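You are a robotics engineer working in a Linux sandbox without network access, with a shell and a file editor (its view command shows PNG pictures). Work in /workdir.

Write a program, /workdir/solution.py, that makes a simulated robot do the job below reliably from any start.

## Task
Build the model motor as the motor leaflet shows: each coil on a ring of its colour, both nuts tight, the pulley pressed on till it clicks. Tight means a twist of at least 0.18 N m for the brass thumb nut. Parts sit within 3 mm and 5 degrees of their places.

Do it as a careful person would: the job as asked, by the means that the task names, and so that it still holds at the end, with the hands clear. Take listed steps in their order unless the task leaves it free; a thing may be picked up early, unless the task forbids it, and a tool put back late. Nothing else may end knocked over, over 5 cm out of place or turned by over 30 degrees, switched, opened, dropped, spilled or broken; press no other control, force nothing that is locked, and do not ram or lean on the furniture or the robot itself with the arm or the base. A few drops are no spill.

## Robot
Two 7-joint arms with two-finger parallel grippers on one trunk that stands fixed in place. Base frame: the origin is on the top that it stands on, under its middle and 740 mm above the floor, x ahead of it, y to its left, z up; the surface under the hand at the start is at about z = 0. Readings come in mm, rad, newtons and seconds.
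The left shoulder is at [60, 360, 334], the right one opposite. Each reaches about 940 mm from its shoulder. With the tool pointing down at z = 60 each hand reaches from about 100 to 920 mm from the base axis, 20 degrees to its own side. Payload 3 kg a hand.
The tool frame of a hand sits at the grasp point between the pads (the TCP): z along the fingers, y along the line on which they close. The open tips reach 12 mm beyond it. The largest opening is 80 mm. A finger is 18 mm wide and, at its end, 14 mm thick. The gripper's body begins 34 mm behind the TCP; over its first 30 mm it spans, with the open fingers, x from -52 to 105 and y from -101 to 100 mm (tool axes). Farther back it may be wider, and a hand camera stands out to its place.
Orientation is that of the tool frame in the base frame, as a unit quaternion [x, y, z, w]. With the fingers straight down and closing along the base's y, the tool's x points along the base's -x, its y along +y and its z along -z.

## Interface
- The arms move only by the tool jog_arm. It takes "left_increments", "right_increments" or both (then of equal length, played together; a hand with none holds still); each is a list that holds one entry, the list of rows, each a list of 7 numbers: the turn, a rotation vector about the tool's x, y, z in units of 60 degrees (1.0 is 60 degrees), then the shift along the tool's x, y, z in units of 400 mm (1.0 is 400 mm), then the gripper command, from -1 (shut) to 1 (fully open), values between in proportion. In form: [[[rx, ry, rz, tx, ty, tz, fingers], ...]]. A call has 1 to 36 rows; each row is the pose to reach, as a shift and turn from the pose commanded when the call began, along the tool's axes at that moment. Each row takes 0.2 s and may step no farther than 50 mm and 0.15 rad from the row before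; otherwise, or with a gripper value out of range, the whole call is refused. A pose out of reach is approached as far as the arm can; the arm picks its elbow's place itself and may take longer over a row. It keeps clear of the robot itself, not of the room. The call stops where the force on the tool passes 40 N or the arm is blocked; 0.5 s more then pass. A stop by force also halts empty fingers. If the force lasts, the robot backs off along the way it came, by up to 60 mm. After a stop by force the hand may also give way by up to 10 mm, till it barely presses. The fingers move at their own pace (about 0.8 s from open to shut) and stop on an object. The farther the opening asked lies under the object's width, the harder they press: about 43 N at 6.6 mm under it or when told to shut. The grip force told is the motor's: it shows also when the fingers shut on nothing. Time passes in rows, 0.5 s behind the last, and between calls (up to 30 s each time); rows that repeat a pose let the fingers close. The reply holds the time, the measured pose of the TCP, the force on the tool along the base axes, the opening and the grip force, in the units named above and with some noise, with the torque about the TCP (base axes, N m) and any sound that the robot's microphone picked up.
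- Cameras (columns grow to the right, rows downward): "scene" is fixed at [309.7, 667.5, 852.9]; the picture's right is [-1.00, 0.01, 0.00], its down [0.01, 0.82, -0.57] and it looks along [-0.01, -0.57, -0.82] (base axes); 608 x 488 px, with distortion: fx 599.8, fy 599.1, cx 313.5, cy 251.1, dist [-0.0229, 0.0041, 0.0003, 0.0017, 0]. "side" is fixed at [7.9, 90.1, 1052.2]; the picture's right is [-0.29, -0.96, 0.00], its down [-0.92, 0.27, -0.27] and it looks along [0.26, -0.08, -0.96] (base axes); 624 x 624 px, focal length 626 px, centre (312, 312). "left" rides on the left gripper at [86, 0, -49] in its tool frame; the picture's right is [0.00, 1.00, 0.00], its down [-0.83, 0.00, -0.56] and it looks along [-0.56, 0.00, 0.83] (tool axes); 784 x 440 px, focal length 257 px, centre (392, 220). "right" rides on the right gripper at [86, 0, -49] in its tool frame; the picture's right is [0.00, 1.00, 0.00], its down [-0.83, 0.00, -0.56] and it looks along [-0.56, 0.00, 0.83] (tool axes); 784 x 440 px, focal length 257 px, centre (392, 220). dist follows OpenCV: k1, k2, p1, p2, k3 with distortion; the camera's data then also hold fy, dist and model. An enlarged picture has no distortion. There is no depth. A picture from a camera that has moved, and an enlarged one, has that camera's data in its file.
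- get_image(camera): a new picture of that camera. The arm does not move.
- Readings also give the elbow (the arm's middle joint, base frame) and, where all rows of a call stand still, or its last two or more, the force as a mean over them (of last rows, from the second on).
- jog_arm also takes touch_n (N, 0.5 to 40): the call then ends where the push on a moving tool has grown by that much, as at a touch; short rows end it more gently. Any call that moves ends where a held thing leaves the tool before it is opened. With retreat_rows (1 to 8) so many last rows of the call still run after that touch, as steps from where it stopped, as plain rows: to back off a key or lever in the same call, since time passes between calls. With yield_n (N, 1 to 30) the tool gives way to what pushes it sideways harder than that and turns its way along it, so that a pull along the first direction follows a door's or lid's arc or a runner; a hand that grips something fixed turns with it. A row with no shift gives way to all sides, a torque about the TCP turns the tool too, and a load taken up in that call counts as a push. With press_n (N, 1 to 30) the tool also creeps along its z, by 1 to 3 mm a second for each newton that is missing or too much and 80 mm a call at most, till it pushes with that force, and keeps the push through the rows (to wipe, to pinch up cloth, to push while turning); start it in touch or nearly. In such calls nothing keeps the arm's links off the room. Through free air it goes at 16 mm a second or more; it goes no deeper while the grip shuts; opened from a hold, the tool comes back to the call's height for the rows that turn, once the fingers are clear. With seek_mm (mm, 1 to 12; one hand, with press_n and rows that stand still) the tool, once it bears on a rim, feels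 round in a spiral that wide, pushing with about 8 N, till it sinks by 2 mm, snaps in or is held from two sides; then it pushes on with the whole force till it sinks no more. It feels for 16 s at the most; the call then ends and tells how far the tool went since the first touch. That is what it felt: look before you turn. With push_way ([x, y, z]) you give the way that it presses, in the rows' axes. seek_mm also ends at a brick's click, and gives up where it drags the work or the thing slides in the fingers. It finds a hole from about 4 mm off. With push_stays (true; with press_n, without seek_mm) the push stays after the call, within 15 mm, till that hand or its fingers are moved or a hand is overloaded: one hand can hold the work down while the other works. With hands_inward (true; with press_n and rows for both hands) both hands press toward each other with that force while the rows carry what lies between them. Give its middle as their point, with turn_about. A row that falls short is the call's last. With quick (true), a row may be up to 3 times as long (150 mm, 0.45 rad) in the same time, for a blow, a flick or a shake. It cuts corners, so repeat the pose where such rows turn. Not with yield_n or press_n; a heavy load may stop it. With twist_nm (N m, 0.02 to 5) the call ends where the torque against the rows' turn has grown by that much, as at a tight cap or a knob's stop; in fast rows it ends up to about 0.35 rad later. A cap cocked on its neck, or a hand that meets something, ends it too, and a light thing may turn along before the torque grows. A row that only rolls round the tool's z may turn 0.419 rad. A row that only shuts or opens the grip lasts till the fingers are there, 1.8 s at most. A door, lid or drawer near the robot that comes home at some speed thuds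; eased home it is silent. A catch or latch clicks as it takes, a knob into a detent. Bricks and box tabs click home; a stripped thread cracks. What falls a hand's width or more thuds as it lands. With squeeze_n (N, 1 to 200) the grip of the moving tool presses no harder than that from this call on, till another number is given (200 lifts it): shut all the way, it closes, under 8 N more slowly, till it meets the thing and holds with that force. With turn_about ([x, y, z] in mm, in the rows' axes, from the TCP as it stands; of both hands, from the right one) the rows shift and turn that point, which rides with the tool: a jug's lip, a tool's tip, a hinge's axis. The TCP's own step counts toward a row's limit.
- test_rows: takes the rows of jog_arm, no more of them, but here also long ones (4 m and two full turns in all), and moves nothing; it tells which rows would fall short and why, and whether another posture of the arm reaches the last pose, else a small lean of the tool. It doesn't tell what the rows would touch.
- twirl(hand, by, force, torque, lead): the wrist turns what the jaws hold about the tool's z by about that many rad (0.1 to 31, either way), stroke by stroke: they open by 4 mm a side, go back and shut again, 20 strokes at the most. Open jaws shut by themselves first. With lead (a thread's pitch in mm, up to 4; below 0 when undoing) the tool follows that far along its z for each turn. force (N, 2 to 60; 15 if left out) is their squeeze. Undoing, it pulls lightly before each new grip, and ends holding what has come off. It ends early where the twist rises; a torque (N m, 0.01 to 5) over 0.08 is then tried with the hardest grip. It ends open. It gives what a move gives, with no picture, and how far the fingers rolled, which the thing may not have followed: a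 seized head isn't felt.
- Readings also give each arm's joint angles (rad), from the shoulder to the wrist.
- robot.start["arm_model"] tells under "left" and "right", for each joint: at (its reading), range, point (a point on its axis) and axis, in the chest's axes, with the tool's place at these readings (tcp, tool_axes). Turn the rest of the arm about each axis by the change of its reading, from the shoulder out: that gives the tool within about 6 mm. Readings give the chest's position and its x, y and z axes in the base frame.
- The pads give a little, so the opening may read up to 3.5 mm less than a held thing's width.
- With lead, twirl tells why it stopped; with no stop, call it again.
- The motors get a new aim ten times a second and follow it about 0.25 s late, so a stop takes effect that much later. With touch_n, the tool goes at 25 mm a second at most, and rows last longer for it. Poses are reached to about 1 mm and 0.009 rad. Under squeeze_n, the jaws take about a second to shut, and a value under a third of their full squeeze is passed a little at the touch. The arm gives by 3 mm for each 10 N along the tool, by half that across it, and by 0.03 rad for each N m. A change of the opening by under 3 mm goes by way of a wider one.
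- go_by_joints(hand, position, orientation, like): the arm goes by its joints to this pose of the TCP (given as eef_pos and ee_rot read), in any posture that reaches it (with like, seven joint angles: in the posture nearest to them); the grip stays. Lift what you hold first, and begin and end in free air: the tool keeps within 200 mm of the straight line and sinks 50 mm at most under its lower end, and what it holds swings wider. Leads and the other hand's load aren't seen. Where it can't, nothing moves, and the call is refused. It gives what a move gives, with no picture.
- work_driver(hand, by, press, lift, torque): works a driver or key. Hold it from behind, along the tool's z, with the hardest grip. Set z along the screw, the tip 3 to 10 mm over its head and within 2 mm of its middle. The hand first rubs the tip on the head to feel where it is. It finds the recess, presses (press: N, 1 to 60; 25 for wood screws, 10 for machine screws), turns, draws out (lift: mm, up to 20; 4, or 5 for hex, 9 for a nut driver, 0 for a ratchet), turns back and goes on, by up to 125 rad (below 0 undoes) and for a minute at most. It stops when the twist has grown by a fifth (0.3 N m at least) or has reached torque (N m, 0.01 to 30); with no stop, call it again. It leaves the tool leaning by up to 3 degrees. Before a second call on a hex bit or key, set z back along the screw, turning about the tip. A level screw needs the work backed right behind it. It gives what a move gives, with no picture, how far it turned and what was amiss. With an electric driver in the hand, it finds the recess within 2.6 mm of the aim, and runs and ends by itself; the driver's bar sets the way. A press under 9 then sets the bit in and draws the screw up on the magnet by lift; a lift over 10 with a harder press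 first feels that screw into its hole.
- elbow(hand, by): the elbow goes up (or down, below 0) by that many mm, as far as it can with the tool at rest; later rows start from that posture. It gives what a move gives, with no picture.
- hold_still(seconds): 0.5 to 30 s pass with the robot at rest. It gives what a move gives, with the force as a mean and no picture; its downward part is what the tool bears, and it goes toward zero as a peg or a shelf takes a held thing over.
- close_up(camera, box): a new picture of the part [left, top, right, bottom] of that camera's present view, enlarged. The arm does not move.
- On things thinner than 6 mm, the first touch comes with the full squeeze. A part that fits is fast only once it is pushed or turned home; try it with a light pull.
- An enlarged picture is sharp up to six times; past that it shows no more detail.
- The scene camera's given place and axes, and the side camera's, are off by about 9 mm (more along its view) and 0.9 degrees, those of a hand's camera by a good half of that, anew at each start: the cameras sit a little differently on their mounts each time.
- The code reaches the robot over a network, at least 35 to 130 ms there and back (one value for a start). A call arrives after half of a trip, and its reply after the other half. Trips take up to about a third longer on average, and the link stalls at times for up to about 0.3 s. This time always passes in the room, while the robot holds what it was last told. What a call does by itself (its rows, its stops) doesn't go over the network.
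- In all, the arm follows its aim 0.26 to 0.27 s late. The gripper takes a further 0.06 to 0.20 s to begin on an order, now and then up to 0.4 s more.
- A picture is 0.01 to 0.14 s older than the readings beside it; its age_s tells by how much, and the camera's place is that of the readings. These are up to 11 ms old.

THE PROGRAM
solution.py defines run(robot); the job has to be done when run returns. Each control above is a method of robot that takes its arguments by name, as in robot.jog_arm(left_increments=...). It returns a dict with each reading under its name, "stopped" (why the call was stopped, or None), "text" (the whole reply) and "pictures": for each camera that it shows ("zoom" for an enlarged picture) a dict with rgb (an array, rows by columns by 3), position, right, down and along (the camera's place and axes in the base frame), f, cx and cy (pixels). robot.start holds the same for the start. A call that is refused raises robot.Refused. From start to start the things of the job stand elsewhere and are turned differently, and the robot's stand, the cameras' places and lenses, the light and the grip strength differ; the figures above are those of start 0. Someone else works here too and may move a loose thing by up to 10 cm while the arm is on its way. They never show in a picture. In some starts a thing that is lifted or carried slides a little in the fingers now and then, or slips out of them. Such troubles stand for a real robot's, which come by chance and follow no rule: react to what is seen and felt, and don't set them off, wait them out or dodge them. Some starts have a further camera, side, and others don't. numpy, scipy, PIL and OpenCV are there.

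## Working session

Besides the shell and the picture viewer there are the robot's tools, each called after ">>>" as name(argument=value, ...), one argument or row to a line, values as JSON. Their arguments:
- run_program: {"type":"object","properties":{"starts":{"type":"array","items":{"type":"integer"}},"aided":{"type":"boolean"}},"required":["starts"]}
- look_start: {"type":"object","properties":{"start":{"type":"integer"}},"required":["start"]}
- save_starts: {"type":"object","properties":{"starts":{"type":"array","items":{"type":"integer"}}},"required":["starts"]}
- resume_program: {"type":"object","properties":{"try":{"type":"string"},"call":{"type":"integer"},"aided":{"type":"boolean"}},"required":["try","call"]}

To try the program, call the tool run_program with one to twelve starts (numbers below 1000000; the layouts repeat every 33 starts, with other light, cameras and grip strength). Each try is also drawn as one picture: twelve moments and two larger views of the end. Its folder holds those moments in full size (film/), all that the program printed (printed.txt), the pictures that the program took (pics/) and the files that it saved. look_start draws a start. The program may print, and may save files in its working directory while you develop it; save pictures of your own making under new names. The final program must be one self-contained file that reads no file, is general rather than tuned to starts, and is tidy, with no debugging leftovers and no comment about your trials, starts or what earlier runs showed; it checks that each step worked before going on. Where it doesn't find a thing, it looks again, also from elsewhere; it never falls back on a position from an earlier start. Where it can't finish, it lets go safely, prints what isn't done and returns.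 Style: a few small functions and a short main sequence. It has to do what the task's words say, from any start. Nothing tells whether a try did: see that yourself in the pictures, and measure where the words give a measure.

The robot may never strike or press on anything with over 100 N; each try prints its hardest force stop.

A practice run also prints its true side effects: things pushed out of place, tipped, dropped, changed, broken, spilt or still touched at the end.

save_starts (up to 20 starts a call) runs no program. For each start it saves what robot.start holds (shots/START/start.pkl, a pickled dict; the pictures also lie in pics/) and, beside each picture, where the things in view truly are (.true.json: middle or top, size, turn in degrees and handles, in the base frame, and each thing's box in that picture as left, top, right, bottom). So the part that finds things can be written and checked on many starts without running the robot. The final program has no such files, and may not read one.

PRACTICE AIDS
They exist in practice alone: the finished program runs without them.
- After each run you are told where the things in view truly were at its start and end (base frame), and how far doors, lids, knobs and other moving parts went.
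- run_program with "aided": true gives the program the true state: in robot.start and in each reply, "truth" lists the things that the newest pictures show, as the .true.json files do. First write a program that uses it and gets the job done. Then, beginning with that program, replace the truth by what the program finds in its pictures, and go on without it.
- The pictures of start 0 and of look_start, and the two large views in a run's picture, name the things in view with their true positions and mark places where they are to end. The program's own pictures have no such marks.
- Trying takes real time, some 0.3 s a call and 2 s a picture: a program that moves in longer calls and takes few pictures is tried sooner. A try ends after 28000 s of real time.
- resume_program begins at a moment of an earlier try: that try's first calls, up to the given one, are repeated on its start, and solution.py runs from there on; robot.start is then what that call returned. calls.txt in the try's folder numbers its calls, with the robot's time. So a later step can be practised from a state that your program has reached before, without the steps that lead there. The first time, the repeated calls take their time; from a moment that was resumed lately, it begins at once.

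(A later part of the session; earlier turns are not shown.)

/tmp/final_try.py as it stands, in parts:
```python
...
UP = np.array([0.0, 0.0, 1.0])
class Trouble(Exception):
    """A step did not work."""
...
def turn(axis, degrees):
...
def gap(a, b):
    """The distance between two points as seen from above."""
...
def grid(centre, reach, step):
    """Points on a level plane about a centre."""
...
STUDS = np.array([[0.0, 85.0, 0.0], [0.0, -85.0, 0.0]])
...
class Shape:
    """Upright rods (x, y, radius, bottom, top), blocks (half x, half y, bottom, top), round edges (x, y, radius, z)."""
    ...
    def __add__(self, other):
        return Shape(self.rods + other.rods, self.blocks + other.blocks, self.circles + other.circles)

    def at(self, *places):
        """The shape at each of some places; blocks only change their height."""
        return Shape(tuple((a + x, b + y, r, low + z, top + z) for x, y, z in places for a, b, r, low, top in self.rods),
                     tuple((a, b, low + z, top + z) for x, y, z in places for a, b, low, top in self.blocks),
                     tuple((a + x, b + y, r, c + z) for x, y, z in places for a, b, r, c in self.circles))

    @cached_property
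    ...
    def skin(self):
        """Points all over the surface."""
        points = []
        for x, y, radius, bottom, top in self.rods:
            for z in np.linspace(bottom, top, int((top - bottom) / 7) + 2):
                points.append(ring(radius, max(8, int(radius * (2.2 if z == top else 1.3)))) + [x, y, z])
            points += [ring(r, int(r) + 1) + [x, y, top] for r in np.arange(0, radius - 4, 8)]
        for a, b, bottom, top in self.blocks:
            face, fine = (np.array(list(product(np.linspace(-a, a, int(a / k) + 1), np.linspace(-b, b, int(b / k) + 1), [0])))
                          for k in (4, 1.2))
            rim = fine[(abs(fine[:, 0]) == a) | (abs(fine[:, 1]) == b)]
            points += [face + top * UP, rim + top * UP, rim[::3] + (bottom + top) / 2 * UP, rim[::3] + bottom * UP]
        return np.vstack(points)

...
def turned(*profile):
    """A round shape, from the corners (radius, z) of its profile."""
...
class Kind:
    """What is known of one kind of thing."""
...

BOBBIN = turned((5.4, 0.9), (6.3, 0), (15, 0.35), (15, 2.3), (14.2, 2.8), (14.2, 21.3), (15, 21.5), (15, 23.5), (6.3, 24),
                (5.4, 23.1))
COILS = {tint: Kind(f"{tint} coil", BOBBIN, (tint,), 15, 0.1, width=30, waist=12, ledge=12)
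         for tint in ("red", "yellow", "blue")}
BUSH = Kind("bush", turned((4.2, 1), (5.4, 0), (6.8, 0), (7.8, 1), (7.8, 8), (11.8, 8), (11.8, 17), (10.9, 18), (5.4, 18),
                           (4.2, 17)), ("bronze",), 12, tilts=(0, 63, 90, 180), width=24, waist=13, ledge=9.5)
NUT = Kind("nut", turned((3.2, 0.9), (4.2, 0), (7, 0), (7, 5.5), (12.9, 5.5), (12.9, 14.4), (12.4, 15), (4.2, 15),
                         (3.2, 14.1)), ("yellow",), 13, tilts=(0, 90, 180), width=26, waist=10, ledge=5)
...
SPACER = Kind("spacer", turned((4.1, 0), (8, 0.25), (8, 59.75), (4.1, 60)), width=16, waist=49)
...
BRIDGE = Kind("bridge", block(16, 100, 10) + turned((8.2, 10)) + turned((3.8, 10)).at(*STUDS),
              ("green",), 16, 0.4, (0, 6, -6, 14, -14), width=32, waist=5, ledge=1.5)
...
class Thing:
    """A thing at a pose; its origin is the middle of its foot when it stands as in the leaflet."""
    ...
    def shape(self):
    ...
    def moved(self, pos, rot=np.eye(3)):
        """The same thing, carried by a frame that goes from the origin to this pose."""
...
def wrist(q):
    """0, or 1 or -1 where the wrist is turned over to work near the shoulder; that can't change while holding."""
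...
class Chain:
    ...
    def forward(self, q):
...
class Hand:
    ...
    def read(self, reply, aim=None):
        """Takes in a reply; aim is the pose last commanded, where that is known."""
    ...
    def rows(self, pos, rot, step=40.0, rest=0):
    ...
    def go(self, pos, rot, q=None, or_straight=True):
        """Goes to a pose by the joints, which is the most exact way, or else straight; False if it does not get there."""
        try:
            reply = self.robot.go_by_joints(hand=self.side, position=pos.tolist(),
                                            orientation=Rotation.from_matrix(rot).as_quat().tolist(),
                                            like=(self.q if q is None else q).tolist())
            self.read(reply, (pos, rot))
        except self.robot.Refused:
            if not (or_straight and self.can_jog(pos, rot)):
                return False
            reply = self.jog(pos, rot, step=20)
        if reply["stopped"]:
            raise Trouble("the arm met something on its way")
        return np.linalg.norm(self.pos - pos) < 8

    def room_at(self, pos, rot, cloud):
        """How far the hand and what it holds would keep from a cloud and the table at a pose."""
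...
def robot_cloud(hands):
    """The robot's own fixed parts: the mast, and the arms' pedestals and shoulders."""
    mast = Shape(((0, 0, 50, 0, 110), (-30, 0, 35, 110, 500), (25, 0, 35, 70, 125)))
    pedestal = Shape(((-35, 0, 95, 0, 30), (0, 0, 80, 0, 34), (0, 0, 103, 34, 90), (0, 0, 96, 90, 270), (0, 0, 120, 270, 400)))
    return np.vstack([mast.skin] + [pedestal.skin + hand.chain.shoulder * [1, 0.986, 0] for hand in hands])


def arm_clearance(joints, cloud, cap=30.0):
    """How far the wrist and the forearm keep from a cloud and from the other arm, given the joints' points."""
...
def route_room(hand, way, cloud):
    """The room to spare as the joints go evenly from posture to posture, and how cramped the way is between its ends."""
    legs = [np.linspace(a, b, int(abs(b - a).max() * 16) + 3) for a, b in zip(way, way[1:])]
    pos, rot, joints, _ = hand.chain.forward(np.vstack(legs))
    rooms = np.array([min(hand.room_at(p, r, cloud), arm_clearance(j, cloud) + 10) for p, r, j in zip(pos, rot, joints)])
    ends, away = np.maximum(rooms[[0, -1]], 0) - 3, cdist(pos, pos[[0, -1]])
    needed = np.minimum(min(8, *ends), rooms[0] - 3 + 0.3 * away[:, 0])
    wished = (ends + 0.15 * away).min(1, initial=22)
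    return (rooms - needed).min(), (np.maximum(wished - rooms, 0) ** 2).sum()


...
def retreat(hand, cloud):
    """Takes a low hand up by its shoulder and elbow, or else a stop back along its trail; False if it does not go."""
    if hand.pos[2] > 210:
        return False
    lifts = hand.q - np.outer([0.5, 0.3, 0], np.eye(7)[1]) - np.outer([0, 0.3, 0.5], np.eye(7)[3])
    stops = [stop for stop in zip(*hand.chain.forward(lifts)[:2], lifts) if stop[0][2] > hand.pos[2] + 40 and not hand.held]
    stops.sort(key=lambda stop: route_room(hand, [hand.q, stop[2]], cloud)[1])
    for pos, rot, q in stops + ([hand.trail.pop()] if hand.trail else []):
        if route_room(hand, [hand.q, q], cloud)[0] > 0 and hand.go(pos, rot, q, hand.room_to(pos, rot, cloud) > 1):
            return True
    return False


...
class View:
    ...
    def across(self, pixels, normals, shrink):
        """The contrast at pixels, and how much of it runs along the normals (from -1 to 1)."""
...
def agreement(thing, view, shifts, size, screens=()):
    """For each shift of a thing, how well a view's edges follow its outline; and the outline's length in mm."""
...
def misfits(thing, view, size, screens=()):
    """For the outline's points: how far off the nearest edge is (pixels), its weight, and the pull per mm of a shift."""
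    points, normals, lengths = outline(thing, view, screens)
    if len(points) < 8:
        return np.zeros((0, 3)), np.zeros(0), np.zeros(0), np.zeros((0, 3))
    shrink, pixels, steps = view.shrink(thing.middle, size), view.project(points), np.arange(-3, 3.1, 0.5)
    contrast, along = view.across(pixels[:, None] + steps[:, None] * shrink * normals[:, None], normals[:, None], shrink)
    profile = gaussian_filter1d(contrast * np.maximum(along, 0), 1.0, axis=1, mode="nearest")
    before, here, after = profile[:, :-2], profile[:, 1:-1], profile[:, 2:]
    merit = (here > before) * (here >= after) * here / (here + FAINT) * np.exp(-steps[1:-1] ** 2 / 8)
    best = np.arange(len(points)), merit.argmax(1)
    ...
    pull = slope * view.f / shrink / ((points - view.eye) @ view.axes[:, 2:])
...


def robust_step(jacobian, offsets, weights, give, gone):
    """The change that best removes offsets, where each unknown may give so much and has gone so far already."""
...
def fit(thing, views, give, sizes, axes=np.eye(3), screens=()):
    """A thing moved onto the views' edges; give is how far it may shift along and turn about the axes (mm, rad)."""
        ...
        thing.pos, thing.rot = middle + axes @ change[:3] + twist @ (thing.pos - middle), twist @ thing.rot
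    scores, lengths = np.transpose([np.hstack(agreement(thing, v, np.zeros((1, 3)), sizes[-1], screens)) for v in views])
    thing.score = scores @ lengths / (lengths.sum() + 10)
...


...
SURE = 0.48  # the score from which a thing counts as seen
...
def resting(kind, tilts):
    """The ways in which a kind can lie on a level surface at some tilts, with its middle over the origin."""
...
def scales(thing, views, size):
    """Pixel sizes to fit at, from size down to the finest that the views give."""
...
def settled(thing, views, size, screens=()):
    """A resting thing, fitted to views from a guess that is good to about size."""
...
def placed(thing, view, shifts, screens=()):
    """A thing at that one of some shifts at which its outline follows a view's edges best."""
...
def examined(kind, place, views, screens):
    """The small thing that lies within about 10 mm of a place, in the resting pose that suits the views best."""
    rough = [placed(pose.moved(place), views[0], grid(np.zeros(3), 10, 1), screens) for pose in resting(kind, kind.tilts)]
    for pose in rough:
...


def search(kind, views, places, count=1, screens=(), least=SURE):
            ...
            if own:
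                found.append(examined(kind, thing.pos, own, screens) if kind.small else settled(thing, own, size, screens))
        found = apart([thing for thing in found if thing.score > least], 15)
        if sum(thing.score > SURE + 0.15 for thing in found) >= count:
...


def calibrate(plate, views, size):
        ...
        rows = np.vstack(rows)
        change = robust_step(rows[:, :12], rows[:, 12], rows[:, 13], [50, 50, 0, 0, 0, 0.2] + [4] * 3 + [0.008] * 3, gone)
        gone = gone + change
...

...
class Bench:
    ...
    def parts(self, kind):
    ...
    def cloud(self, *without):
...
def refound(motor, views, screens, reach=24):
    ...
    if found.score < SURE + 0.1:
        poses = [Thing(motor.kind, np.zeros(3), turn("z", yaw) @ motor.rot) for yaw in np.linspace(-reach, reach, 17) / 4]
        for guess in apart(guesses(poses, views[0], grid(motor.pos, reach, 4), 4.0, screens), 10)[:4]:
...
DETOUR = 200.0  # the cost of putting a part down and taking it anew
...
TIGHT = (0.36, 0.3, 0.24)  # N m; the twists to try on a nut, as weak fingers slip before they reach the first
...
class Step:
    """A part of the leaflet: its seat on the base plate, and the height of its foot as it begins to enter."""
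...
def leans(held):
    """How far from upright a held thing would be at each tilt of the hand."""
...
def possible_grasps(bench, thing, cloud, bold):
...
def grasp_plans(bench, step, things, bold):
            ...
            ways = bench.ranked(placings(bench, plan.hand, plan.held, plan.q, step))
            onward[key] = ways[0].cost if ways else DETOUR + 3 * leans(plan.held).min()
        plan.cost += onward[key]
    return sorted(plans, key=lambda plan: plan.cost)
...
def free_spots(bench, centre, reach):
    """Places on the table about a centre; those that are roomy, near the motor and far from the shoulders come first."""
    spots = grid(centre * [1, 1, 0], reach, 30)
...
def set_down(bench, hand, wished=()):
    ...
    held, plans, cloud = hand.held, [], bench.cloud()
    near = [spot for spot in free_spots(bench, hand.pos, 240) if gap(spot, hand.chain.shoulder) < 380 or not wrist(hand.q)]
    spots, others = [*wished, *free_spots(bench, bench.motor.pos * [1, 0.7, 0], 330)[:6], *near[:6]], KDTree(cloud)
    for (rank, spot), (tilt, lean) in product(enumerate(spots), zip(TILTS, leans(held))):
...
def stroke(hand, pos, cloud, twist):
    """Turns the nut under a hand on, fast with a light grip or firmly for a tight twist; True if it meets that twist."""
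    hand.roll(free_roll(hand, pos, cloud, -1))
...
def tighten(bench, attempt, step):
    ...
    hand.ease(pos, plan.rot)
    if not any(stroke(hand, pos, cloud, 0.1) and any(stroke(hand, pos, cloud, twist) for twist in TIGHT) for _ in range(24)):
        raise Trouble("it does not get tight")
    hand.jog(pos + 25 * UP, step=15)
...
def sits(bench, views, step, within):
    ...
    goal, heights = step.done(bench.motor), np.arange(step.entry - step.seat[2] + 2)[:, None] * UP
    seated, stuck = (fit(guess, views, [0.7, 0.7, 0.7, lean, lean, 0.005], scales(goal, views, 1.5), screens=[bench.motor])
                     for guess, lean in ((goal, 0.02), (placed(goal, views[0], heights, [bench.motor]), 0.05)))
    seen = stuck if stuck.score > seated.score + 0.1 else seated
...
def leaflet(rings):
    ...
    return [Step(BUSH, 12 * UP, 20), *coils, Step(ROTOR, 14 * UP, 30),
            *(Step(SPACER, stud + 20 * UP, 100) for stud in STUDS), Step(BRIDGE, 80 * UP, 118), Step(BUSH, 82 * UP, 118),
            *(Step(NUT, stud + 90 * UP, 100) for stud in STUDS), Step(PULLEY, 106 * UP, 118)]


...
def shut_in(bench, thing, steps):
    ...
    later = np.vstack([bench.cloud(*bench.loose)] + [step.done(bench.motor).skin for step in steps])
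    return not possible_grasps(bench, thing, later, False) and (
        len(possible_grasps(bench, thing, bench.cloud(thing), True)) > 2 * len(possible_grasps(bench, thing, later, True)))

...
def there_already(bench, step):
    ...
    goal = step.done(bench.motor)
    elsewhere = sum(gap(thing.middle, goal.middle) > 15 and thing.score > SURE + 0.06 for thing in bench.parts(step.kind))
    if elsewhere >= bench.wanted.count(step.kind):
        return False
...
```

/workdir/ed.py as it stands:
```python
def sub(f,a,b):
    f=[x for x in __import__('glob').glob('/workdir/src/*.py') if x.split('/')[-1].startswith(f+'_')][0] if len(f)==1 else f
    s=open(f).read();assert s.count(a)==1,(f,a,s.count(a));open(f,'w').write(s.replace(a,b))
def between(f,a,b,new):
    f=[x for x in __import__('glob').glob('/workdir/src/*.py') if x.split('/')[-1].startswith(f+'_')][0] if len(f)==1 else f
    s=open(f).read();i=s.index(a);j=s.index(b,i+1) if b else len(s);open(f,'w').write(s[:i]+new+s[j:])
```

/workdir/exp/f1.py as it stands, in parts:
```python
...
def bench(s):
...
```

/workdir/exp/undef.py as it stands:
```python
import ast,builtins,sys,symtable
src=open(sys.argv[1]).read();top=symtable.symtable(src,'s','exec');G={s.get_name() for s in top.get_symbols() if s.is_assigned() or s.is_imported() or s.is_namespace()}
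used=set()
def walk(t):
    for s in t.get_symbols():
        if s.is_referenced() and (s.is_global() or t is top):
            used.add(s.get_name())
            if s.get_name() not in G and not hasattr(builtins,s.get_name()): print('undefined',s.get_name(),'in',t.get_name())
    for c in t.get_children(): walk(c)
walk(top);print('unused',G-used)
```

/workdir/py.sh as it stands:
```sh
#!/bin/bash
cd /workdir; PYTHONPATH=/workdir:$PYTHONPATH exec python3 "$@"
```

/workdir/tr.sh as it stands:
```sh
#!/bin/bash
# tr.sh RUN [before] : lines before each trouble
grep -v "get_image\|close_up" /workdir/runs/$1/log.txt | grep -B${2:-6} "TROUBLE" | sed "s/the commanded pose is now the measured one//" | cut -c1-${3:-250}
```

```bash
cd /workdir && cat > /tmp/x.py <<'EOF'
from ed import *
sub('i','''            onward[key] = ways[0].cost if ways else DETOUR + 3 * leans(plan.held).min()
''','''            onward[key] = ways[0].cost if ways else DETOUR + 3 * leans(plan.held).min() + 100 * abs(wrist(plan.q))
''')
sub('b','''        return Shape(tuple((a + x, b + y, r, low + z, top + z) for x, y, z in places for a, b, r, low, top in self.rods),
                     tuple((a, b, low + z, top + z) for x, y, z in places for a, b, low, top in self.blocks),
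                     tuple((a + x, b + y, r, c + z) for x, y, z in places for a, b, r, c in self.circles))
''','''        return Shape(
            tuple((a + x, b + y, r, low + z, top + z) for x, y, z in places for a, b, r, low, top in self.rods),
            tuple((a, b, low + z, top + z) for x, y, z in places for a, b, low, top in self.blocks),
            tuple((a + x, b + y, r, c + z) for x, y, z in places for a, b, r, c in self.circles))
''')
sub('b','''            face, fine = (np.array(list(product(np.linspace(-a, a, int(a / k) + 1), np.linspace(-b, b, int(b / k) + 1), [0])))
                          for k in (4, 1.2))
''','''            face, fine = (np.array(list(product(*(np.linspace(-half, half, int(half / k) + 1) for half in (a, b, 0)))))
                          for k in (4, 1.2))
''')
sub('b','''BOBBIN = turned((5.4, 0.9), (6.3, 0), (15, 0.35), (15, 2.3), (14.2, 2.8), (14.2, 21.3), (15, 21.5), (15, 23.5), (6.3, 24),
                (5.4, 23.1))''','''BOBBIN = turned((5.4, 0.9), (6.3, 0), (15, 0.35), (15, 2.3), (14.2, 2.8), (14.2, 21.3), (15, 21.5), (15, 23.5),
                (6.3, 24), (5.4, 23.1))''')
sub('b','''BUSH = Kind("bush", turned((4.2, 1), (5.4, 0), (6.8, 0), (7.8, 1), (7.8, 8), (11.8, 8), (11.8, 17), (10.9, 18), (5.4, 18),
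                           (4.2, 17)), ("bronze",), 12, tilts=(0, 63, 90, 180), width=24, waist=13, ledge=9.5)''','''BUSH = Kind("bush", turned((4.2, 1), (5.4, 0), (6.8, 0), (7.8, 1), (7.8, 8), (11.8, 8), (11.8, 17), (10.9, 18),
                           (5.4, 18), (4.2, 17)), ("bronze",), 12, tilts=(0, 63, 90, 180), width=24, waist=13, ledge=9.5)'''.replace('(4.2, 17)), ("bronze",), 12, tilts','(4.2, 17)),\n            ("bronze",), 12, tilts'))
sub('c','"""Goes to a pose by the joints, which is the most exact way, or else straight; False if it does not get there."""','"""Goes to a pose by the joints, which is most exact, or else straight; False if it does not get there."""')
sub('d','''    pedestal = Shape(((-35, 0, 95, 0, 30), (0, 0, 80, 0, 34), (0, 0, 103, 34, 90), (0, 0, 96, 90, 270), (0, 0, 120, 270, 400)))''','''    pedestal = Shape(((-35, 0, 95, 0, 30), (0, 0, 80, 0, 34), (0, 0, 103, 34, 90), (0, 0, 96, 90, 270),
                      (0, 0, 120, 270, 400)))''')
sub('d','"""The room to spare as the joints go evenly from posture to posture, and how cramped the way is between its ends."""','"""The room to spare as the joints go evenly from posture to posture, and how cramped the way is."""')
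sub('d','''    rooms = np.array([min(hand.room_at(p, r, cloud), arm_clearance(j, cloud) + 10) for p, r, j in zip(pos, rot, joints)])''','''    rooms = np.minimum([hand.room_at(p, r, cloud) for p, r in zip(pos, rot)],
                       [arm_clearance(points, cloud) + 10 for points in joints])''')
sub('d','''    stops = [stop for stop in zip(*hand.chain.forward(lifts)[:2], lifts) if stop[0][2] > hand.pos[2] + 40 and not hand.held]''','''    stops = [stop for stop in zip(*hand.chain.forward(lifts)[:2], lifts)
             if stop[0][2] > hand.pos[2] + 40 and not hand.held]''')
sub('e','"""For the outline\'s points: how far off the nearest edge is (pixels), its weight, and the pull per mm of a shift."""','"""For the outline\'s points: how far off the nearest edge is (pixels), its weight, and the pull per mm."""')
sub('e','''    contrast, along = view.across(pixels[:, None] + steps[:, None] * shrink * normals[:, None], normals[:, None], shrink)''','''    probes = pixels[:, None] + steps[:, None] * shrink * normals[:, None]
    contrast, along = view.across(probes, normals[:, None], shrink)''')
sub('e','''    scores, lengths = np.transpose([np.hstack(agreement(thing, v, np.zeros((1, 3)), sizes[-1], screens)) for v in views])''','''    scores, lengths = np.transpose([np.hstack(agreement(thing, view, np.zeros((1, 3)), sizes[-1], screens))
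                                    for view in views])''')
sub('g','''    rough = [placed(pose.moved(place), views[0], grid(np.zeros(3), 10, 1), screens) for pose in resting(kind, kind.tilts)]''','''    shifts = grid(np.zeros(3), 10, 1)
    rough = [placed(pose.moved(place), views[0], shifts, screens) for pose in resting(kind, kind.tilts)]''')
sub('g','''                found.append(examined(kind, thing.pos, own, screens) if kind.small else settled(thing, own, size, screens))''','''                found.append(examined(kind, thing.pos, own, screens) if kind.small
                             else settled(thing, own, size, screens))''')
sub('g','''        change = robust_step(rows[:, :12], rows[:, 12], rows[:, 13], [50, 50, 0, 0, 0, 0.2] + [4] * 3 + [0.008] * 3, gone)''','''        give = [50, 50, 0, 0, 0, 0.2] + [4] * 3 + [0.008] * 3
        change = robust_step(rows[:, :12], rows[:, 12], rows[:, 13], give, gone)''')
sub('h','''        poses = [Thing(motor.kind, np.zeros(3), turn("z", yaw) @ motor.rot) for yaw in np.linspace(-reach, reach, 17) / 4]''','''        yaws = np.linspace(-reach, reach, 17) / 4
        poses = [Thing(motor.kind, np.zeros(3), turn("z", yaw) @ motor.rot) for yaw in yaws]''')
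sub('i','"""Places on the table about a centre; those that are roomy, near the motor and far from the shoulders come first."""','"""Places on the table about a centre; roomy ones near the motor and far from the shoulders come first."""')
sub('i','''    near = [spot for spot in free_spots(bench, hand.pos, 240) if gap(spot, hand.chain.shoulder) < 380 or not wrist(hand.q)]''','''    near = [spot for spot in free_spots(bench, hand.pos, 240)
            if gap(spot, hand.chain.shoulder) < 380 or not wrist(hand.q)]''')
sub('i','"""Turns the nut under a hand on, fast with a light grip or firmly for a tight twist; True if it meets that twist."""','"""Turns the nut under a hand, fast with a light grip or firmly for a tight twist; True if it meets the twist."""')
sub('i','''    if not any(stroke(hand, pos, cloud, 0.1) and any(stroke(hand, pos, cloud, twist) for twist in TIGHT) for _ in range(24)):
        raise Trouble("it does not get tight")''','''    for _ in range(24):
        if stroke(hand, pos, cloud, 0.1) and any(stroke(hand, pos, cloud, twist) for twist in TIGHT):
            break
    else:
        raise Trouble("it does not get tight")''')
sub('i','''    seated, stuck = (fit(guess, views, [0.7, 0.7, 0.7, lean, lean, 0.005], scales(goal, views, 1.5), screens=[bench.motor])
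                     for guess, lean in ((goal, 0.02), (placed(goal, views[0], heights, [bench.motor]), 0.05)))''','''    sizes, screens = scales(goal, views, 1.5), [bench.motor]
    seated, stuck = (fit(guess, views, [0.7, 0.7, 0.7, lean, lean, 0.005], sizes, screens=screens)
                     for guess, lean in ((goal, 0.02), (placed(goal, views[0], heights, screens), 0.05)))''')
sub('j','''            *(Step(SPACER, stud + 20 * UP, 100) for stud in STUDS), Step(BRIDGE, 80 * UP, 118), Step(BUSH, 82 * UP, 118),
''','''            *(Step(SPACER, stud + 20 * UP, 100) for stud in STUDS),
            Step(BRIDGE, 80 * UP, 118), Step(BUSH, 82 * UP, 118),
''')
sub('j','''    return not possible_grasps(bench, thing, later, False) and (
        len(possible_grasps(bench, thing, bench.cloud(thing), True)) > 2 * len(possible_grasps(bench, thing, later, True)))''','''    if possible_grasps(bench, thing, later, False):
        return False
    ways_now, ways_later = (len(possible_grasps(bench, thing, cloud, True)) for cloud in (bench.cloud(thing), later))
    return ways_now > 2 * ways_later''')
sub('j','''    elsewhere = sum(gap(thing.middle, goal.middle) > 15 and thing.score > SURE + 0.06 for thing in bench.parts(step.kind))
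    if elsewhere >= bench.wanted.count(step.kind):''','''    elsewhere = [thing for thing in bench.parts(step.kind) if gap(thing.middle, goal.middle) > 15]
    if sum(thing.score > SURE + 0.06 for thing in elsewhere) >= bench.wanted.count(step.kind):''')
EOF
./py.sh /tmp/x.py && python3 final.py /tmp/final_try.py && python3 exp/undef.py /tmp/final_try.py; awk 'length>120{print NR": "length": "$0}' /tmp/final_try.py
cat > /tmp/y.py <<'EOF'
import importlib.util, numpy as np, glob
def load(text):
    g={'__name__':'m'}; exec(text,g); return g
import sys, types
sys.modules['m']=types.ModuleType('m')
old=load("\n".join(open(f).read() for f in sorted(glob.glob('/tmp/src_037/[a-z]_*.py'))))
new=load(open('/tmp/final_try.py').read())
for k in ('PLATE','BRIDGE','STAND','BUSH'):
    print(k, np.array_equal(old[k].shape.skin,new[k].shape.skin))
EOF
python3 /tmp/y.py; ./mk.sh exp/full.py
```

```text
1713 lines, longest 120
unused {'run'}
PLATE True
BRIDGE True
STAND True
BUSH True
built
```

>>> run_program(
  starts=[326,302,316,328,303,332],
)

```text
start 326: the program ran to its end; ended at 1336 s after 1093 calls; force stops 2, the hardest at 40 N; side effects: none; picture: runs/038_start326/film.png
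truly, at the start (base frame, mm): red coil middle [105.0, 42.0, 12.0], turned -10.0 degrees; yellow coil middle [98.0, 156.0, 12.0], turned 177.0 degrees; blue coil middle [191.0, 306.0, 12.0], turned -120.0 degrees; red coil middle [254.0, 145.0, 12.0], turned 53.0 degrees; yellow coil middle [178.0, 193.0, 12.0], turned 98.0 degrees; blue coil middle [-13.0, 179.0, 12.0], turned 18.0 degrees; spacer tube middle [253.0, -349.0, 50.0], turned -75.0 degrees; spacer tube middle [331.0, -187.0, 50.0], turned -75.0 degrees; bronze bush middle [310.0, 125.0, 9.0], turned -70.0 degrees; magnet rotor middle [24.0, -183.0, 52.0], turned -27.0 degrees; bearing bridge middle [368.0, 252.0, 5.0], turned -84.0 degrees; bronze bush middle [129.0, -39.0, 9.0], turned -52.0 degrees; brass thumb nut middle [571.0, 217.0, 8.0], turned -25.0 degrees; brass thumb nut middle [150.0, 103.0, 8.0], turned 82.0 degrees; belt pulley middle [278.0, 270.0, 8.0], turned -52.0 degrees; dynamo crank middle [870.0, 259.0, 187.0], turned to 0.0 degrees (shut 0.0, open 360.0)
truly, at the end (base frame, mm): red coil middle [286.0, -59.0, 32.0], turned -25.0 degrees; yellow coil middle [220.0, -20.0, 32.0], turned 102.0 degrees; blue coil middle [286.0, 18.0, 32.0], turned -90.0 degrees; red coil middle [241.0, 18.0, 32.0], turned 41.0 degrees; yellow coil middle [308.0, -20.0, 32.0], turned 122.0 degrees; blue coil middle [241.0, -59.0, 32.0], turned -119.0 degrees; spacer tube middle [264.0, -106.0, 50.0], turned -135.0 degrees; spacer tube middle [263.0, 66.0, 50.0], turned -127.0 degrees; bronze bush middle [263.0, -21.0, 91.0], turned -164.0 degrees; magnet rotor middle [263.0, -21.0, 66.0], turned 16.0 degrees; bearing bridge middle [264.0, -21.0, 85.0], turned -90.0 degrees; bronze bush middle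 [263.0, -21.0, 21.0], turned -75.0 degrees; brass thumb nut middle [264.0, -106.0, 97.0], turned 130.0 degrees; brass thumb nut middle [264.0, 66.0, 97.0], turned 66.0 degrees; belt pulley middle [263.0, -21.0, 114.0], turned -67.0 degrees; blue knurled nut middle [125.0, -804.0, 91.0], turned -90.0 degrees
truly, parts that move: dynamo crank turns from 0 (shut) to 360 (open) degrees: 0 at the start, 0 to 0 on the way, 0 at the end; press lever turns from 0 (shut) to 90 (open) degrees: -0 at the start, -0 to -0 on the way, -0 at the end; dynamo trainer load dial turns from 0 (shut) to 100 (open) degrees: 0 at the start, 0 to 0 on the way, 0 at the end
putting on the nut, attempt 1: the hand did not get all the way
putting on the nut, attempt 2: the hand did not get all the way
putting on the nut, attempt 3: the hand did not get all the way
putting on the nut, attempt 4: the hand did not get all the way
The motor is built.

start 302: the program ran to its end; ended at 1302 s after 1089 calls; force stops 0; side effects: none; picture: runs/038_start302/film.png
truly, at the start (base frame, mm): red coil middle [330.0, 235.0, 12.0], turned -82.0 degrees; yellow coil middle [91.0, 165.0, 12.0], turned -67.0 degrees; blue coil middle [67.0, 80.0, 12.0], turned -117.0 degrees; red coil middle [144.0, 150.0, 12.0], turned 102.0 degrees; yellow coil middle [134.0, -8.0, 12.0], turned 67.0 degrees; blue coil middle [206.0, 216.0, 12.0], turned -129.0 degrees; spacer tube middle [233.0, -301.0, 50.0], turned -99.0 degrees; spacer tube middle [369.0, -184.0, 50.0], turned -99.0 degrees; bronze bush middle [199.0, -354.0, 12.0], turned 173.0 degrees; magnet rotor middle [408.0, -332.0, 52.0], turned -141.0 degrees; bearing bridge middle [558.0, 321.0, 5.0], turned 39.0 degrees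; bronze bush middle [157.0, -139.0, 9.0], turned -90.0 degrees; brass thumb nut middle [194.0, -92.0, 8.0], turned -8.0 degrees; brass thumb nut middle [230.0, 382.0, 8.0], turned 169.0 degrees; belt pulley middle [435.0, 133.0, 8.0], turned 149.0 degrees; dynamo trainer drain button middle [847.0, 195.0, 98.0], slid to -0.0 (shut 0.0, open 3.0)
truly, at the end (base frame, mm): red coil middle [293.0, 67.0, 32.0], turned 9.0 degrees; yellow coil middle [271.0, 30.0, 32.0], turned -141.0 degrees; blue coil middle [338.0, 67.0, 32.0], turned 168.0 degrees; red coil middle [337.0, -9.0, 32.0], turned -53.0 degrees; yellow coil middle [359.0, 30.0, 32.0], turned 81.0 degrees; blue coil middle [293.0, -8.0, 32.0], turned -29.0 degrees; spacer tube middle [315.0, -57.0, 50.0], turned -128.0 degrees; spacer tube middle [316.0, 116.0, 50.0], turned -53.0 degrees; bronze bush middle [315.0, 30.0, 91.0], turned 162.0 degrees; magnet rotor middle [315.0, 29.0, 66.0], turned -57.0 degrees; bearing bridge middle [315.0, 30.0, 85.0], turned 90.0 degrees; bronze bush middle [315.0, 29.0, 21.0], turned -45.0 degrees; brass thumb nut middle [190.0, -91.0, 8.0], turned -22.0 degrees; brass thumb nut middle [230.0, 382.0, 8.0], turned 169.0 degrees; belt pulley middle [435.0, 133.0, 8.0], turned 149.0 degrees; motor base middle [315.0, 30.0, 50.0], turned -90.0 degrees
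truly, parts that move: dynamo trainer drain button slides from 0 (shut) to 3 (open) mm: -0 at the start, -0 to -0 on the way, -0 at the end
putting on the red coil, attempt 1: it slipped out of the fingers
putting on the red coil, attempt 2: the hand did not get all the way
putting on the blue coil, attempt 1: it slipped out of the fingers
putting on the rotor, attempt 1: it is no longer where it was
putting on the rotor, attempt 2: it slipped out of the fingers
putting on the bush, attempt 1: no hand gets at it
putting on the bush, attempt 2: the hand did not get all the way
putting on the nut, attempt 1: it slipped out of the fingers
ENOUGH

start 316: the program ran to its end; ended at 1265 s after 989 calls; force stops 0; side effects: none; picture: runs/038_start316/film.png
truly, at the start (base frame, mm): red coil middle [362.0, 401.0, 12.0], turned 123.0 degrees; yellow coil middle [82.0, 502.0, 12.0], turned 119.0 degrees; blue coil middle [435.0, 162.0, 12.0], turned -72.0 degrees; red coil middle [284.0, 450.0, 12.0], turned 168.0 degrees; yellow coil middle [218.0, 458.0, 12.0], turned -110.0 degrees; blue coil middle [388.0, 486.0, 12.0], turned -174.0 degrees; spacer tube middle [237.0, -49.0, 50.0], turned -91.0 degrees; spacer tube middle [358.0, 84.0, 50.0], turned -91.0 degrees; bronze bush middle [175.0, -91.0, 9.0], turned 35.0 degrees; magnet rotor middle [349.0, -198.0, 52.0], turned 69.0 degrees; bearing bridge middle [354.0, 576.0, 5.0], turned -165.0 degrees; bronze bush middle [149.0, 106.0, 9.0], turned -40.0 degrees; brass thumb nut middle [429.0, 334.0, 8.0], turned -133.0 degrees; brass thumb nut middle [180.0, 285.0, 8.0], turned 146.0 degrees; belt pulley middle [179.0, 370.0, 8.0], turned 78.0 degrees; press lever middle [884.0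, 153.0, 337.0], turned to -0.0 degrees (shut 0.0, open 90.0)
truly, at the end (base frame, mm): red coil middle [291.0, 270.0, 32.0], turned 136.0 degrees; blue coil middle [335.0, 270.0, 32.0], turned -88.0 degrees; red coil middle [334.0, 194.0, 32.0], turned 168.0 degrees; yellow coil middle [356.0, 231.0, 32.0], turned -109.0 degrees; blue coil middle [290.0, 194.0, 32.0], turned 111.0 degrees; spacer tube middle [311.0, 146.0, 50.0], turned -127.0 degrees; spacer tube middle [313.0, 317.0, 50.0], turned -54.0 degrees; bronze bush middle [313.0, 231.0, 91.0], turned 167.0 degrees; magnet rotor middle [313.0, 231.0, 66.0], turned 100.0 degrees; bearing bridge middle [312.0, 232.0, 85.0], turned 89.0 degrees; bronze bush middle [313.0, 231.0, 21.0], turned -14.0 degrees; brass thumb nut middle [311.0, 146.0, 97.0], turned -114.0 degrees; brass thumb nut middle [314.0, 318.0, 97.0], turned 114.0 degrees; belt pulley middle [313.0, 231.0, 114.0], turned 77.0 degrees; blue knurled nut middle [175.0, -646.0, 91.0], turned -90.0 degrees; processor fan middle [175.0, -600.0, 73.0], turned -90.0 degrees
truly, parts that move: press lever turns from 0 (shut) to 90 (open) degrees: -0 at the start, -0 to -0 on the way, -0 at the end
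putting on the bush, attempt 1: it is no longer where it was
putting on the yellow coil, attempt 1: the arm met something on its way
putting on the spacer, attempt 1: it slipped out of the fingers
The motor is built.

start 328: the program ran to its end; ended at 1181 s after 924 calls; force stops 0; side effects: none; picture: runs/038_start328/film.png
truly, at the start (base frame, mm): red coil middle [450.0, 216.0, 12.0], turned -36.0 degrees; yellow coil middle [120.0, 52.0, 12.0], turned -10.0 degrees; blue coil middle [191.0, -61.0, 12.0], turned 135.0 degrees; red coil middle [262.0, 255.0, 12.0], turned -179.0 degrees; yellow coil middle [318.0, 266.0, 12.0], turned 113.0 degrees; blue coil middle [325.0, 196.0, 12.0], turned 1.0 degrees; spacer tube middle [255.0, -276.0, 50.0], turned -92.0 degrees; spacer tube middle [377.0, -144.0, 50.0], turned -92.0 degrees; bronze bush middle [250.0, -327.0, 9.0], turned 46.0 degrees; magnet rotor middle [429.0, -278.0, 52.0], turned -14.0 degrees; bearing bridge middle [441.0, 71.0, 5.0], turned -80.0 degrees; bronze bush middle [186.0, -325.0, 9.0], turned 76.0 degrees; brass thumb nut middle [258.0, 301.0, 8.0], turned -166.0 degrees; brass thumb nut middle [244.0, 366.0, 8.0], turned -144.0 degrees; belt pulley middle [418.0, 341.0, 8.0], turned -34.0 degrees; motor leaflet middle [590.0, 23.0, 133.0], turned -90.0 degrees
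truly, at the end (base frame, mm): red coil middle [292.0, 66.0, 32.0], turned -51.0 degrees; yellow coil middle [269.0, 29.0, 32.0], turned -24.0 degrees; blue coil middle [292.0, -10.0, 32.0], turned -90.0 degrees; red coil middle [336.0, -10.0, 32.0], turned -119.0 degrees; yellow coil middle [357.0, 29.0, 32.0], turned 69.0 degrees; blue coil middle [335.0, 66.0, 32.0], turned -60.0 degrees; spacer tube middle [313.0, -57.0, 50.0], turned -121.0 degrees; spacer tube middle [314.0, 114.0, 50.0], turned -126.0 degrees; bronze bush middle [314.0, 28.0, 21.0], turned -53.0 degrees; magnet rotor middle [313.0, 28.0, 66.0], turned 46.0 degrees; bearing bridge middle [314.0, 29.0, 85.0], turned -90.0 degrees; bronze bush middle [313.0, 28.0, 91.0], turned 75.0 degrees; brass thumb nut middle [313.0, 114.0, 97.0], turned 110.0 degrees; brass thumb nut middle [314.0, -58.0, 97.0], turned -95.0 degrees; belt pulley middle [313.0, 28.0, 114.0], turned -124.0 degrees; blue knurled nut middle [175.0, -754.0, 91.0], turned -90.0 degrees
putting on the bush, attempt 1: it is no longer where it was
putting on the bridge, attempt 1: no hand gets at it
putting on the bush, attempt 1: the hand did not get all the way
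The motor is built.

start 303: the program ran to its end; ended at 1250 s after 1018 calls; force stops 0; side effects: none; picture: runs/038_start303/film.png
truly, at the start (base frame, mm): red coil middle [156.0, 248.0, 12.0], turned 73.0 degrees; yellow coil middle [141.0, 103.0, 12.0], turned -164.0 degrees; blue coil middle [210.0, 370.0, 12.0], turned -65.0 degrees; red coil middle [216.0, 198.0, 12.0], turned -132.0 degrees; yellow coil middle [304.0, 204.0, 12.0], turned -179.0 degrees; blue coil middle [343.0, 391.0, 12.0], turned 57.0 degrees; spacer tube middle [265.0, -256.0, 50.0], turned -112.0 degrees; spacer tube middle [425.0, -175.0, 50.0], turned -112.0 degrees; bronze bush middle [196.0, -268.0, 9.0], turned 64.0 degrees; magnet rotor middle [382.0, -349.0, 52.0], turned -100.0 degrees; bearing bridge middle [441.0, 204.0, 5.0], turned -87.0 degrees; bronze bush middle [267.0, -144.0, 9.0], turned 151.0 degrees; brass thumb nut middle [454.0, 25.0, 8.0], turned 14.0 degrees; brass thumb nut middle [444.0, -39.0, 8.0], turned -141.0 degrees; belt pulley middle [353.0, 322.0, 8.0], turned -18.0 degrees; motor leaflet middle [592.0, 85.0, 133.0], turned -90.0 degrees
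truly, at the end (base frame, mm): 
putting on the blue coil, attempt 1: it slipped out of the fingers
putting on the bridge, attempt 1: no hand gets at it
putting on the nut, attempt 1: the hand did not get all the way
putting on the nut, attempt 1: the hand did not get all the way
The motor is built.

start 332: the program ran to its end; ended at 983 s after 751 calls; force stops 0; side effects: none; picture: runs/038_start332/film.png
truly, at the start (base frame, mm): red coil middle [376.0, 216.0, 12.0], turned 5.0 degrees; yellow coil middle [454.0, -118.0, 12.0], turned -53.0 degrees; blue coil middle [110.0, -27.0, 12.0], turned 0.0 degrees; red coil middle [48.0, 113.0, 12.0], turned -40.0 degrees; yellow coil middle [260.0, 116.0, 12.0], turned 131.0 degrees; blue coil middle [136.0, 51.0, 12.0], turned 82.0 degrees; spacer tube middle [300.0, -415.0, 50.0], turned -80.0 degrees; spacer tube middle [393.0, -260.0, 50.0], turned -80.0 degrees; bronze bush middle [231.0, -276.0, 9.0], turned -4.0 degrees; magnet rotor middle [388.0, -359.0, 56.0], turned -80.0 degrees; bearing bridge middle [452.0, 93.0, 5.0], turned -101.0 degrees; bronze bush middle [174.0, -250.0, 9.0], turned 32.0 degrees; brass thumb nut middle [295.0, 213.0, 8.0], turned -24.0 degrees; brass thumb nut middle [162.0, 302.0, 8.0], turned 172.0 degrees; belt pulley middle [276.0, 285.0, 8.0], turned 82.0 degrees; motor leaflet middle [609.0, -120.0, 133.0], turned -90.0 degrees
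truly, at the end (base frame, mm): red coil middle [294.0, -32.0, 32.0], turned 94.0 degrees; yellow coil middle [271.0, -70.0, 32.0], turned -23.0 degrees; blue coil middle [294.0, -108.0, 32.0], turned -31.0 degrees; red coil middle [337.0, -109.0, 32.0], turned -73.0 degrees; yellow coil middle [359.0, -71.0, 32.0], turned 87.0 degrees; blue coil middle [338.0, -33.0, 32.0], turned -7.0 degrees; spacer tube middle [315.0, -156.0, 50.0], turned 7.0 degrees; spacer tube middle [316.0, 15.0, 50.0], turned -19.0 degrees; bronze bush middle [315.0, -71.0, 91.0], turned -4.0 degrees; magnet rotor middle [316.0, -71.0, 66.0], turned -66.0 degrees; bearing bridge middle [315.0, -71.0, 85.0], turned -90.0 degrees; bronze bush middle [316.0, -71.0, 21.0], turned -75.0 degrees; brass thumb nut middle [316.0, 15.0, 97.0], turned -95.0 degrees; brass thumb nut middle [315.0, -157.0, 97.0], turned 115.0 degrees; belt pulley middle [316.0, -71.0, 114.0], turned 22.0 degrees; blue knurled nut middle [175.0, -854.0, 91.0], turned -90.0 degrees
putting on the nut, attempt 1: it is not on its seat
The motor is built.
```

```bash
cd /workdir; ./tr.sh 038_start326 7 260
```

```text
  #646 t850.6 go_by_joints l   -> [570.5, 216.2, 259.9] F[1.0, -0.2, 0.9] T-0.04 w35.7 g0.0 dq 0.01 
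  #647 t852.0 go_by_joints l   -> [570.5, 216.6, 109.2] F[-0.6, 0.1, 0.2] T0.0 w35.7 g0.1 dq 0.01 
   plan left  tilt -15 cost 26 open 36.0 [570.5 215.8   7.5] wrist 0
  #649 t854.6 jog_arm l [12.9  0.  48.3] {'touch_n': 8} -> [570.0, 215.6, 58.9] F[0.7, -0.1, 0.9] T-0.01 w35.7 g0.0  
   close look nut [-0.1 -0.5  0. ] 0 0.83
  #651 t855.8 go_by_joints l   -> [570.4, 216.8, 43.7] F[0.2, 1.1, -0.3] T-0.03 w35.7 g0.0 dq 0.04 
  #652 t857.5 jog_arm l [ 6.5  0.  24.1] {'touch_n': 8} -> [570.5, 216.0, 29.0] F[0.5, 0.1, 0.3] T-0.01 w35.7 g0.0  ['stopped in row 3 (left hand): TOUCH']
TROUBLE the hand did not get all the way 
--
  #719 t918.0 go_by_joints l   -> [571.0, 215.5, 260.2] F[-1.3, 0.6, -0.2] T-0.02 w35.6 g0.0 dq 0.13 
  #720 t919.3 go_by_joints l   -> [570.4, 216.1, 107.2] F[-0.2, 1.3, -1.0] T-0.04 w35.6 g0.1 dq 0.02 
   plan left  tilt 0 cost 31 open 36.0 [570.7 215.8   7.5] wrist 0
  #722 t922.0 jog_arm l [ 0.  0. 50.] {'touch_n': 8} -> [570.9, 216.2, 57.3] F[-0.1, 0.4, -0.1] T-0.01 w35.6 g0.0  
   close look nut [-0.3  0.4  0. ] 0 0.81
  #724 t923.1 go_by_joints l   -> [570.2, 216.4, 42.0] F[-0.9, 0.8, -0.3] T-0.05 w35.6 g0.1 dq 0.04 
  #725 t924.7 jog_arm l [ 0.  0. 25.] {'touch_n': 8} -> [571.5, 215.8, 25.4] F[0.2, -0.1, 0.2] T0.02 w35.6 g0.1  ['stopped in row 3 (left hand): the force on the tool passed its limit at 40 N (the readings are from after the stop); ']
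TROUBLE the hand did not get all the way 
--
  #785 t976.1 go_by_joints l   -> [570.6, 217.4, 200.5] F[-0.2, 0.3, 0.3] T-0.01 w36.2 g0.2 dq 0.01 
  #786 t977.4 go_by_joints l   -> [570.4, 217.3, 110.1] F[0.0, -0.5, 0.7] T0.02 w36.2 g0.1 dq 0.00 
   plan left  tilt 30 cost 39 open 36.0 [570.4 216.1   7.5] wrist 0
  #788 t980.1 jog_arm l [-25.    0.   43.3] {'touch_n': 8} -> [571.4, 217.6, 61.1] F[0.2, 0.6, 0.4] T0.0 w36.2 g0.1  
   close look nut [ 0.2 -0.5  0. ] 0 0.85
  #790 t981.3 go_by_joints l   -> [570.4, 216.6, 45.4] F[0.7, 0.2, -0.5] T0.03 w36.2 g0.1 dq 0.04 
  #791 t982.6 jog_arm l [-12.5   0.   21.7] {'touch_n': 8} -> [571.6, 217.6, 36.1] F[0.6, 0.2, 0.3] T0.01 w36.2 g0.2  ['stopped in row 3 (left hand): the force on the tool passed its limit at 40 N (the readings are from after the stop); ']
TROUBLE the hand did not get all the way 
--
  #865 t1047.8 go_by_joints l   -> [571.0, 217.0, 199.8] F[0.7, -0.8, -0.1] T-0.02 w36.0 g0.1 dq 0.02 
  #866 t1049.0 go_by_joints l   -> [570.9, 216.8, 110.3] F[-1.1, -0.1, 0.3] T-0.01 w36.0 g0.0 dq 0.00 
   plan left  tilt -30 cost 39 open 36.0 [570.8 215.7   7.5] wrist 0
  #868 t1051.7 jog_arm l [25.   0.  43.3] {'touch_n': 8} -> [570.6, 216.8, 60.9] F[-0.2, 0.4, -0.7] T0.03 w36.0 g0.0  
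   close look nut [-0.4 -1.1  0. ] 0 0.83
  #870 t1052.9 go_by_joints l   -> [570.9, 216.0, 45.3] F[-0.3, 0.6, 0.5] T0.02 w36.0 g0.0 dq 0.04 
  #871 t1054.2 jog_arm l [12.5  0.  21.7] {'touch_n': 8} -> [571.4, 215.1, 37.0] F[1.4, -0.2, 1.1] T0.01 w36.0 g0.1  ['stopped in row 2 (left hand): TOUCH']
TROUBLE the hand did not get all the way 
```

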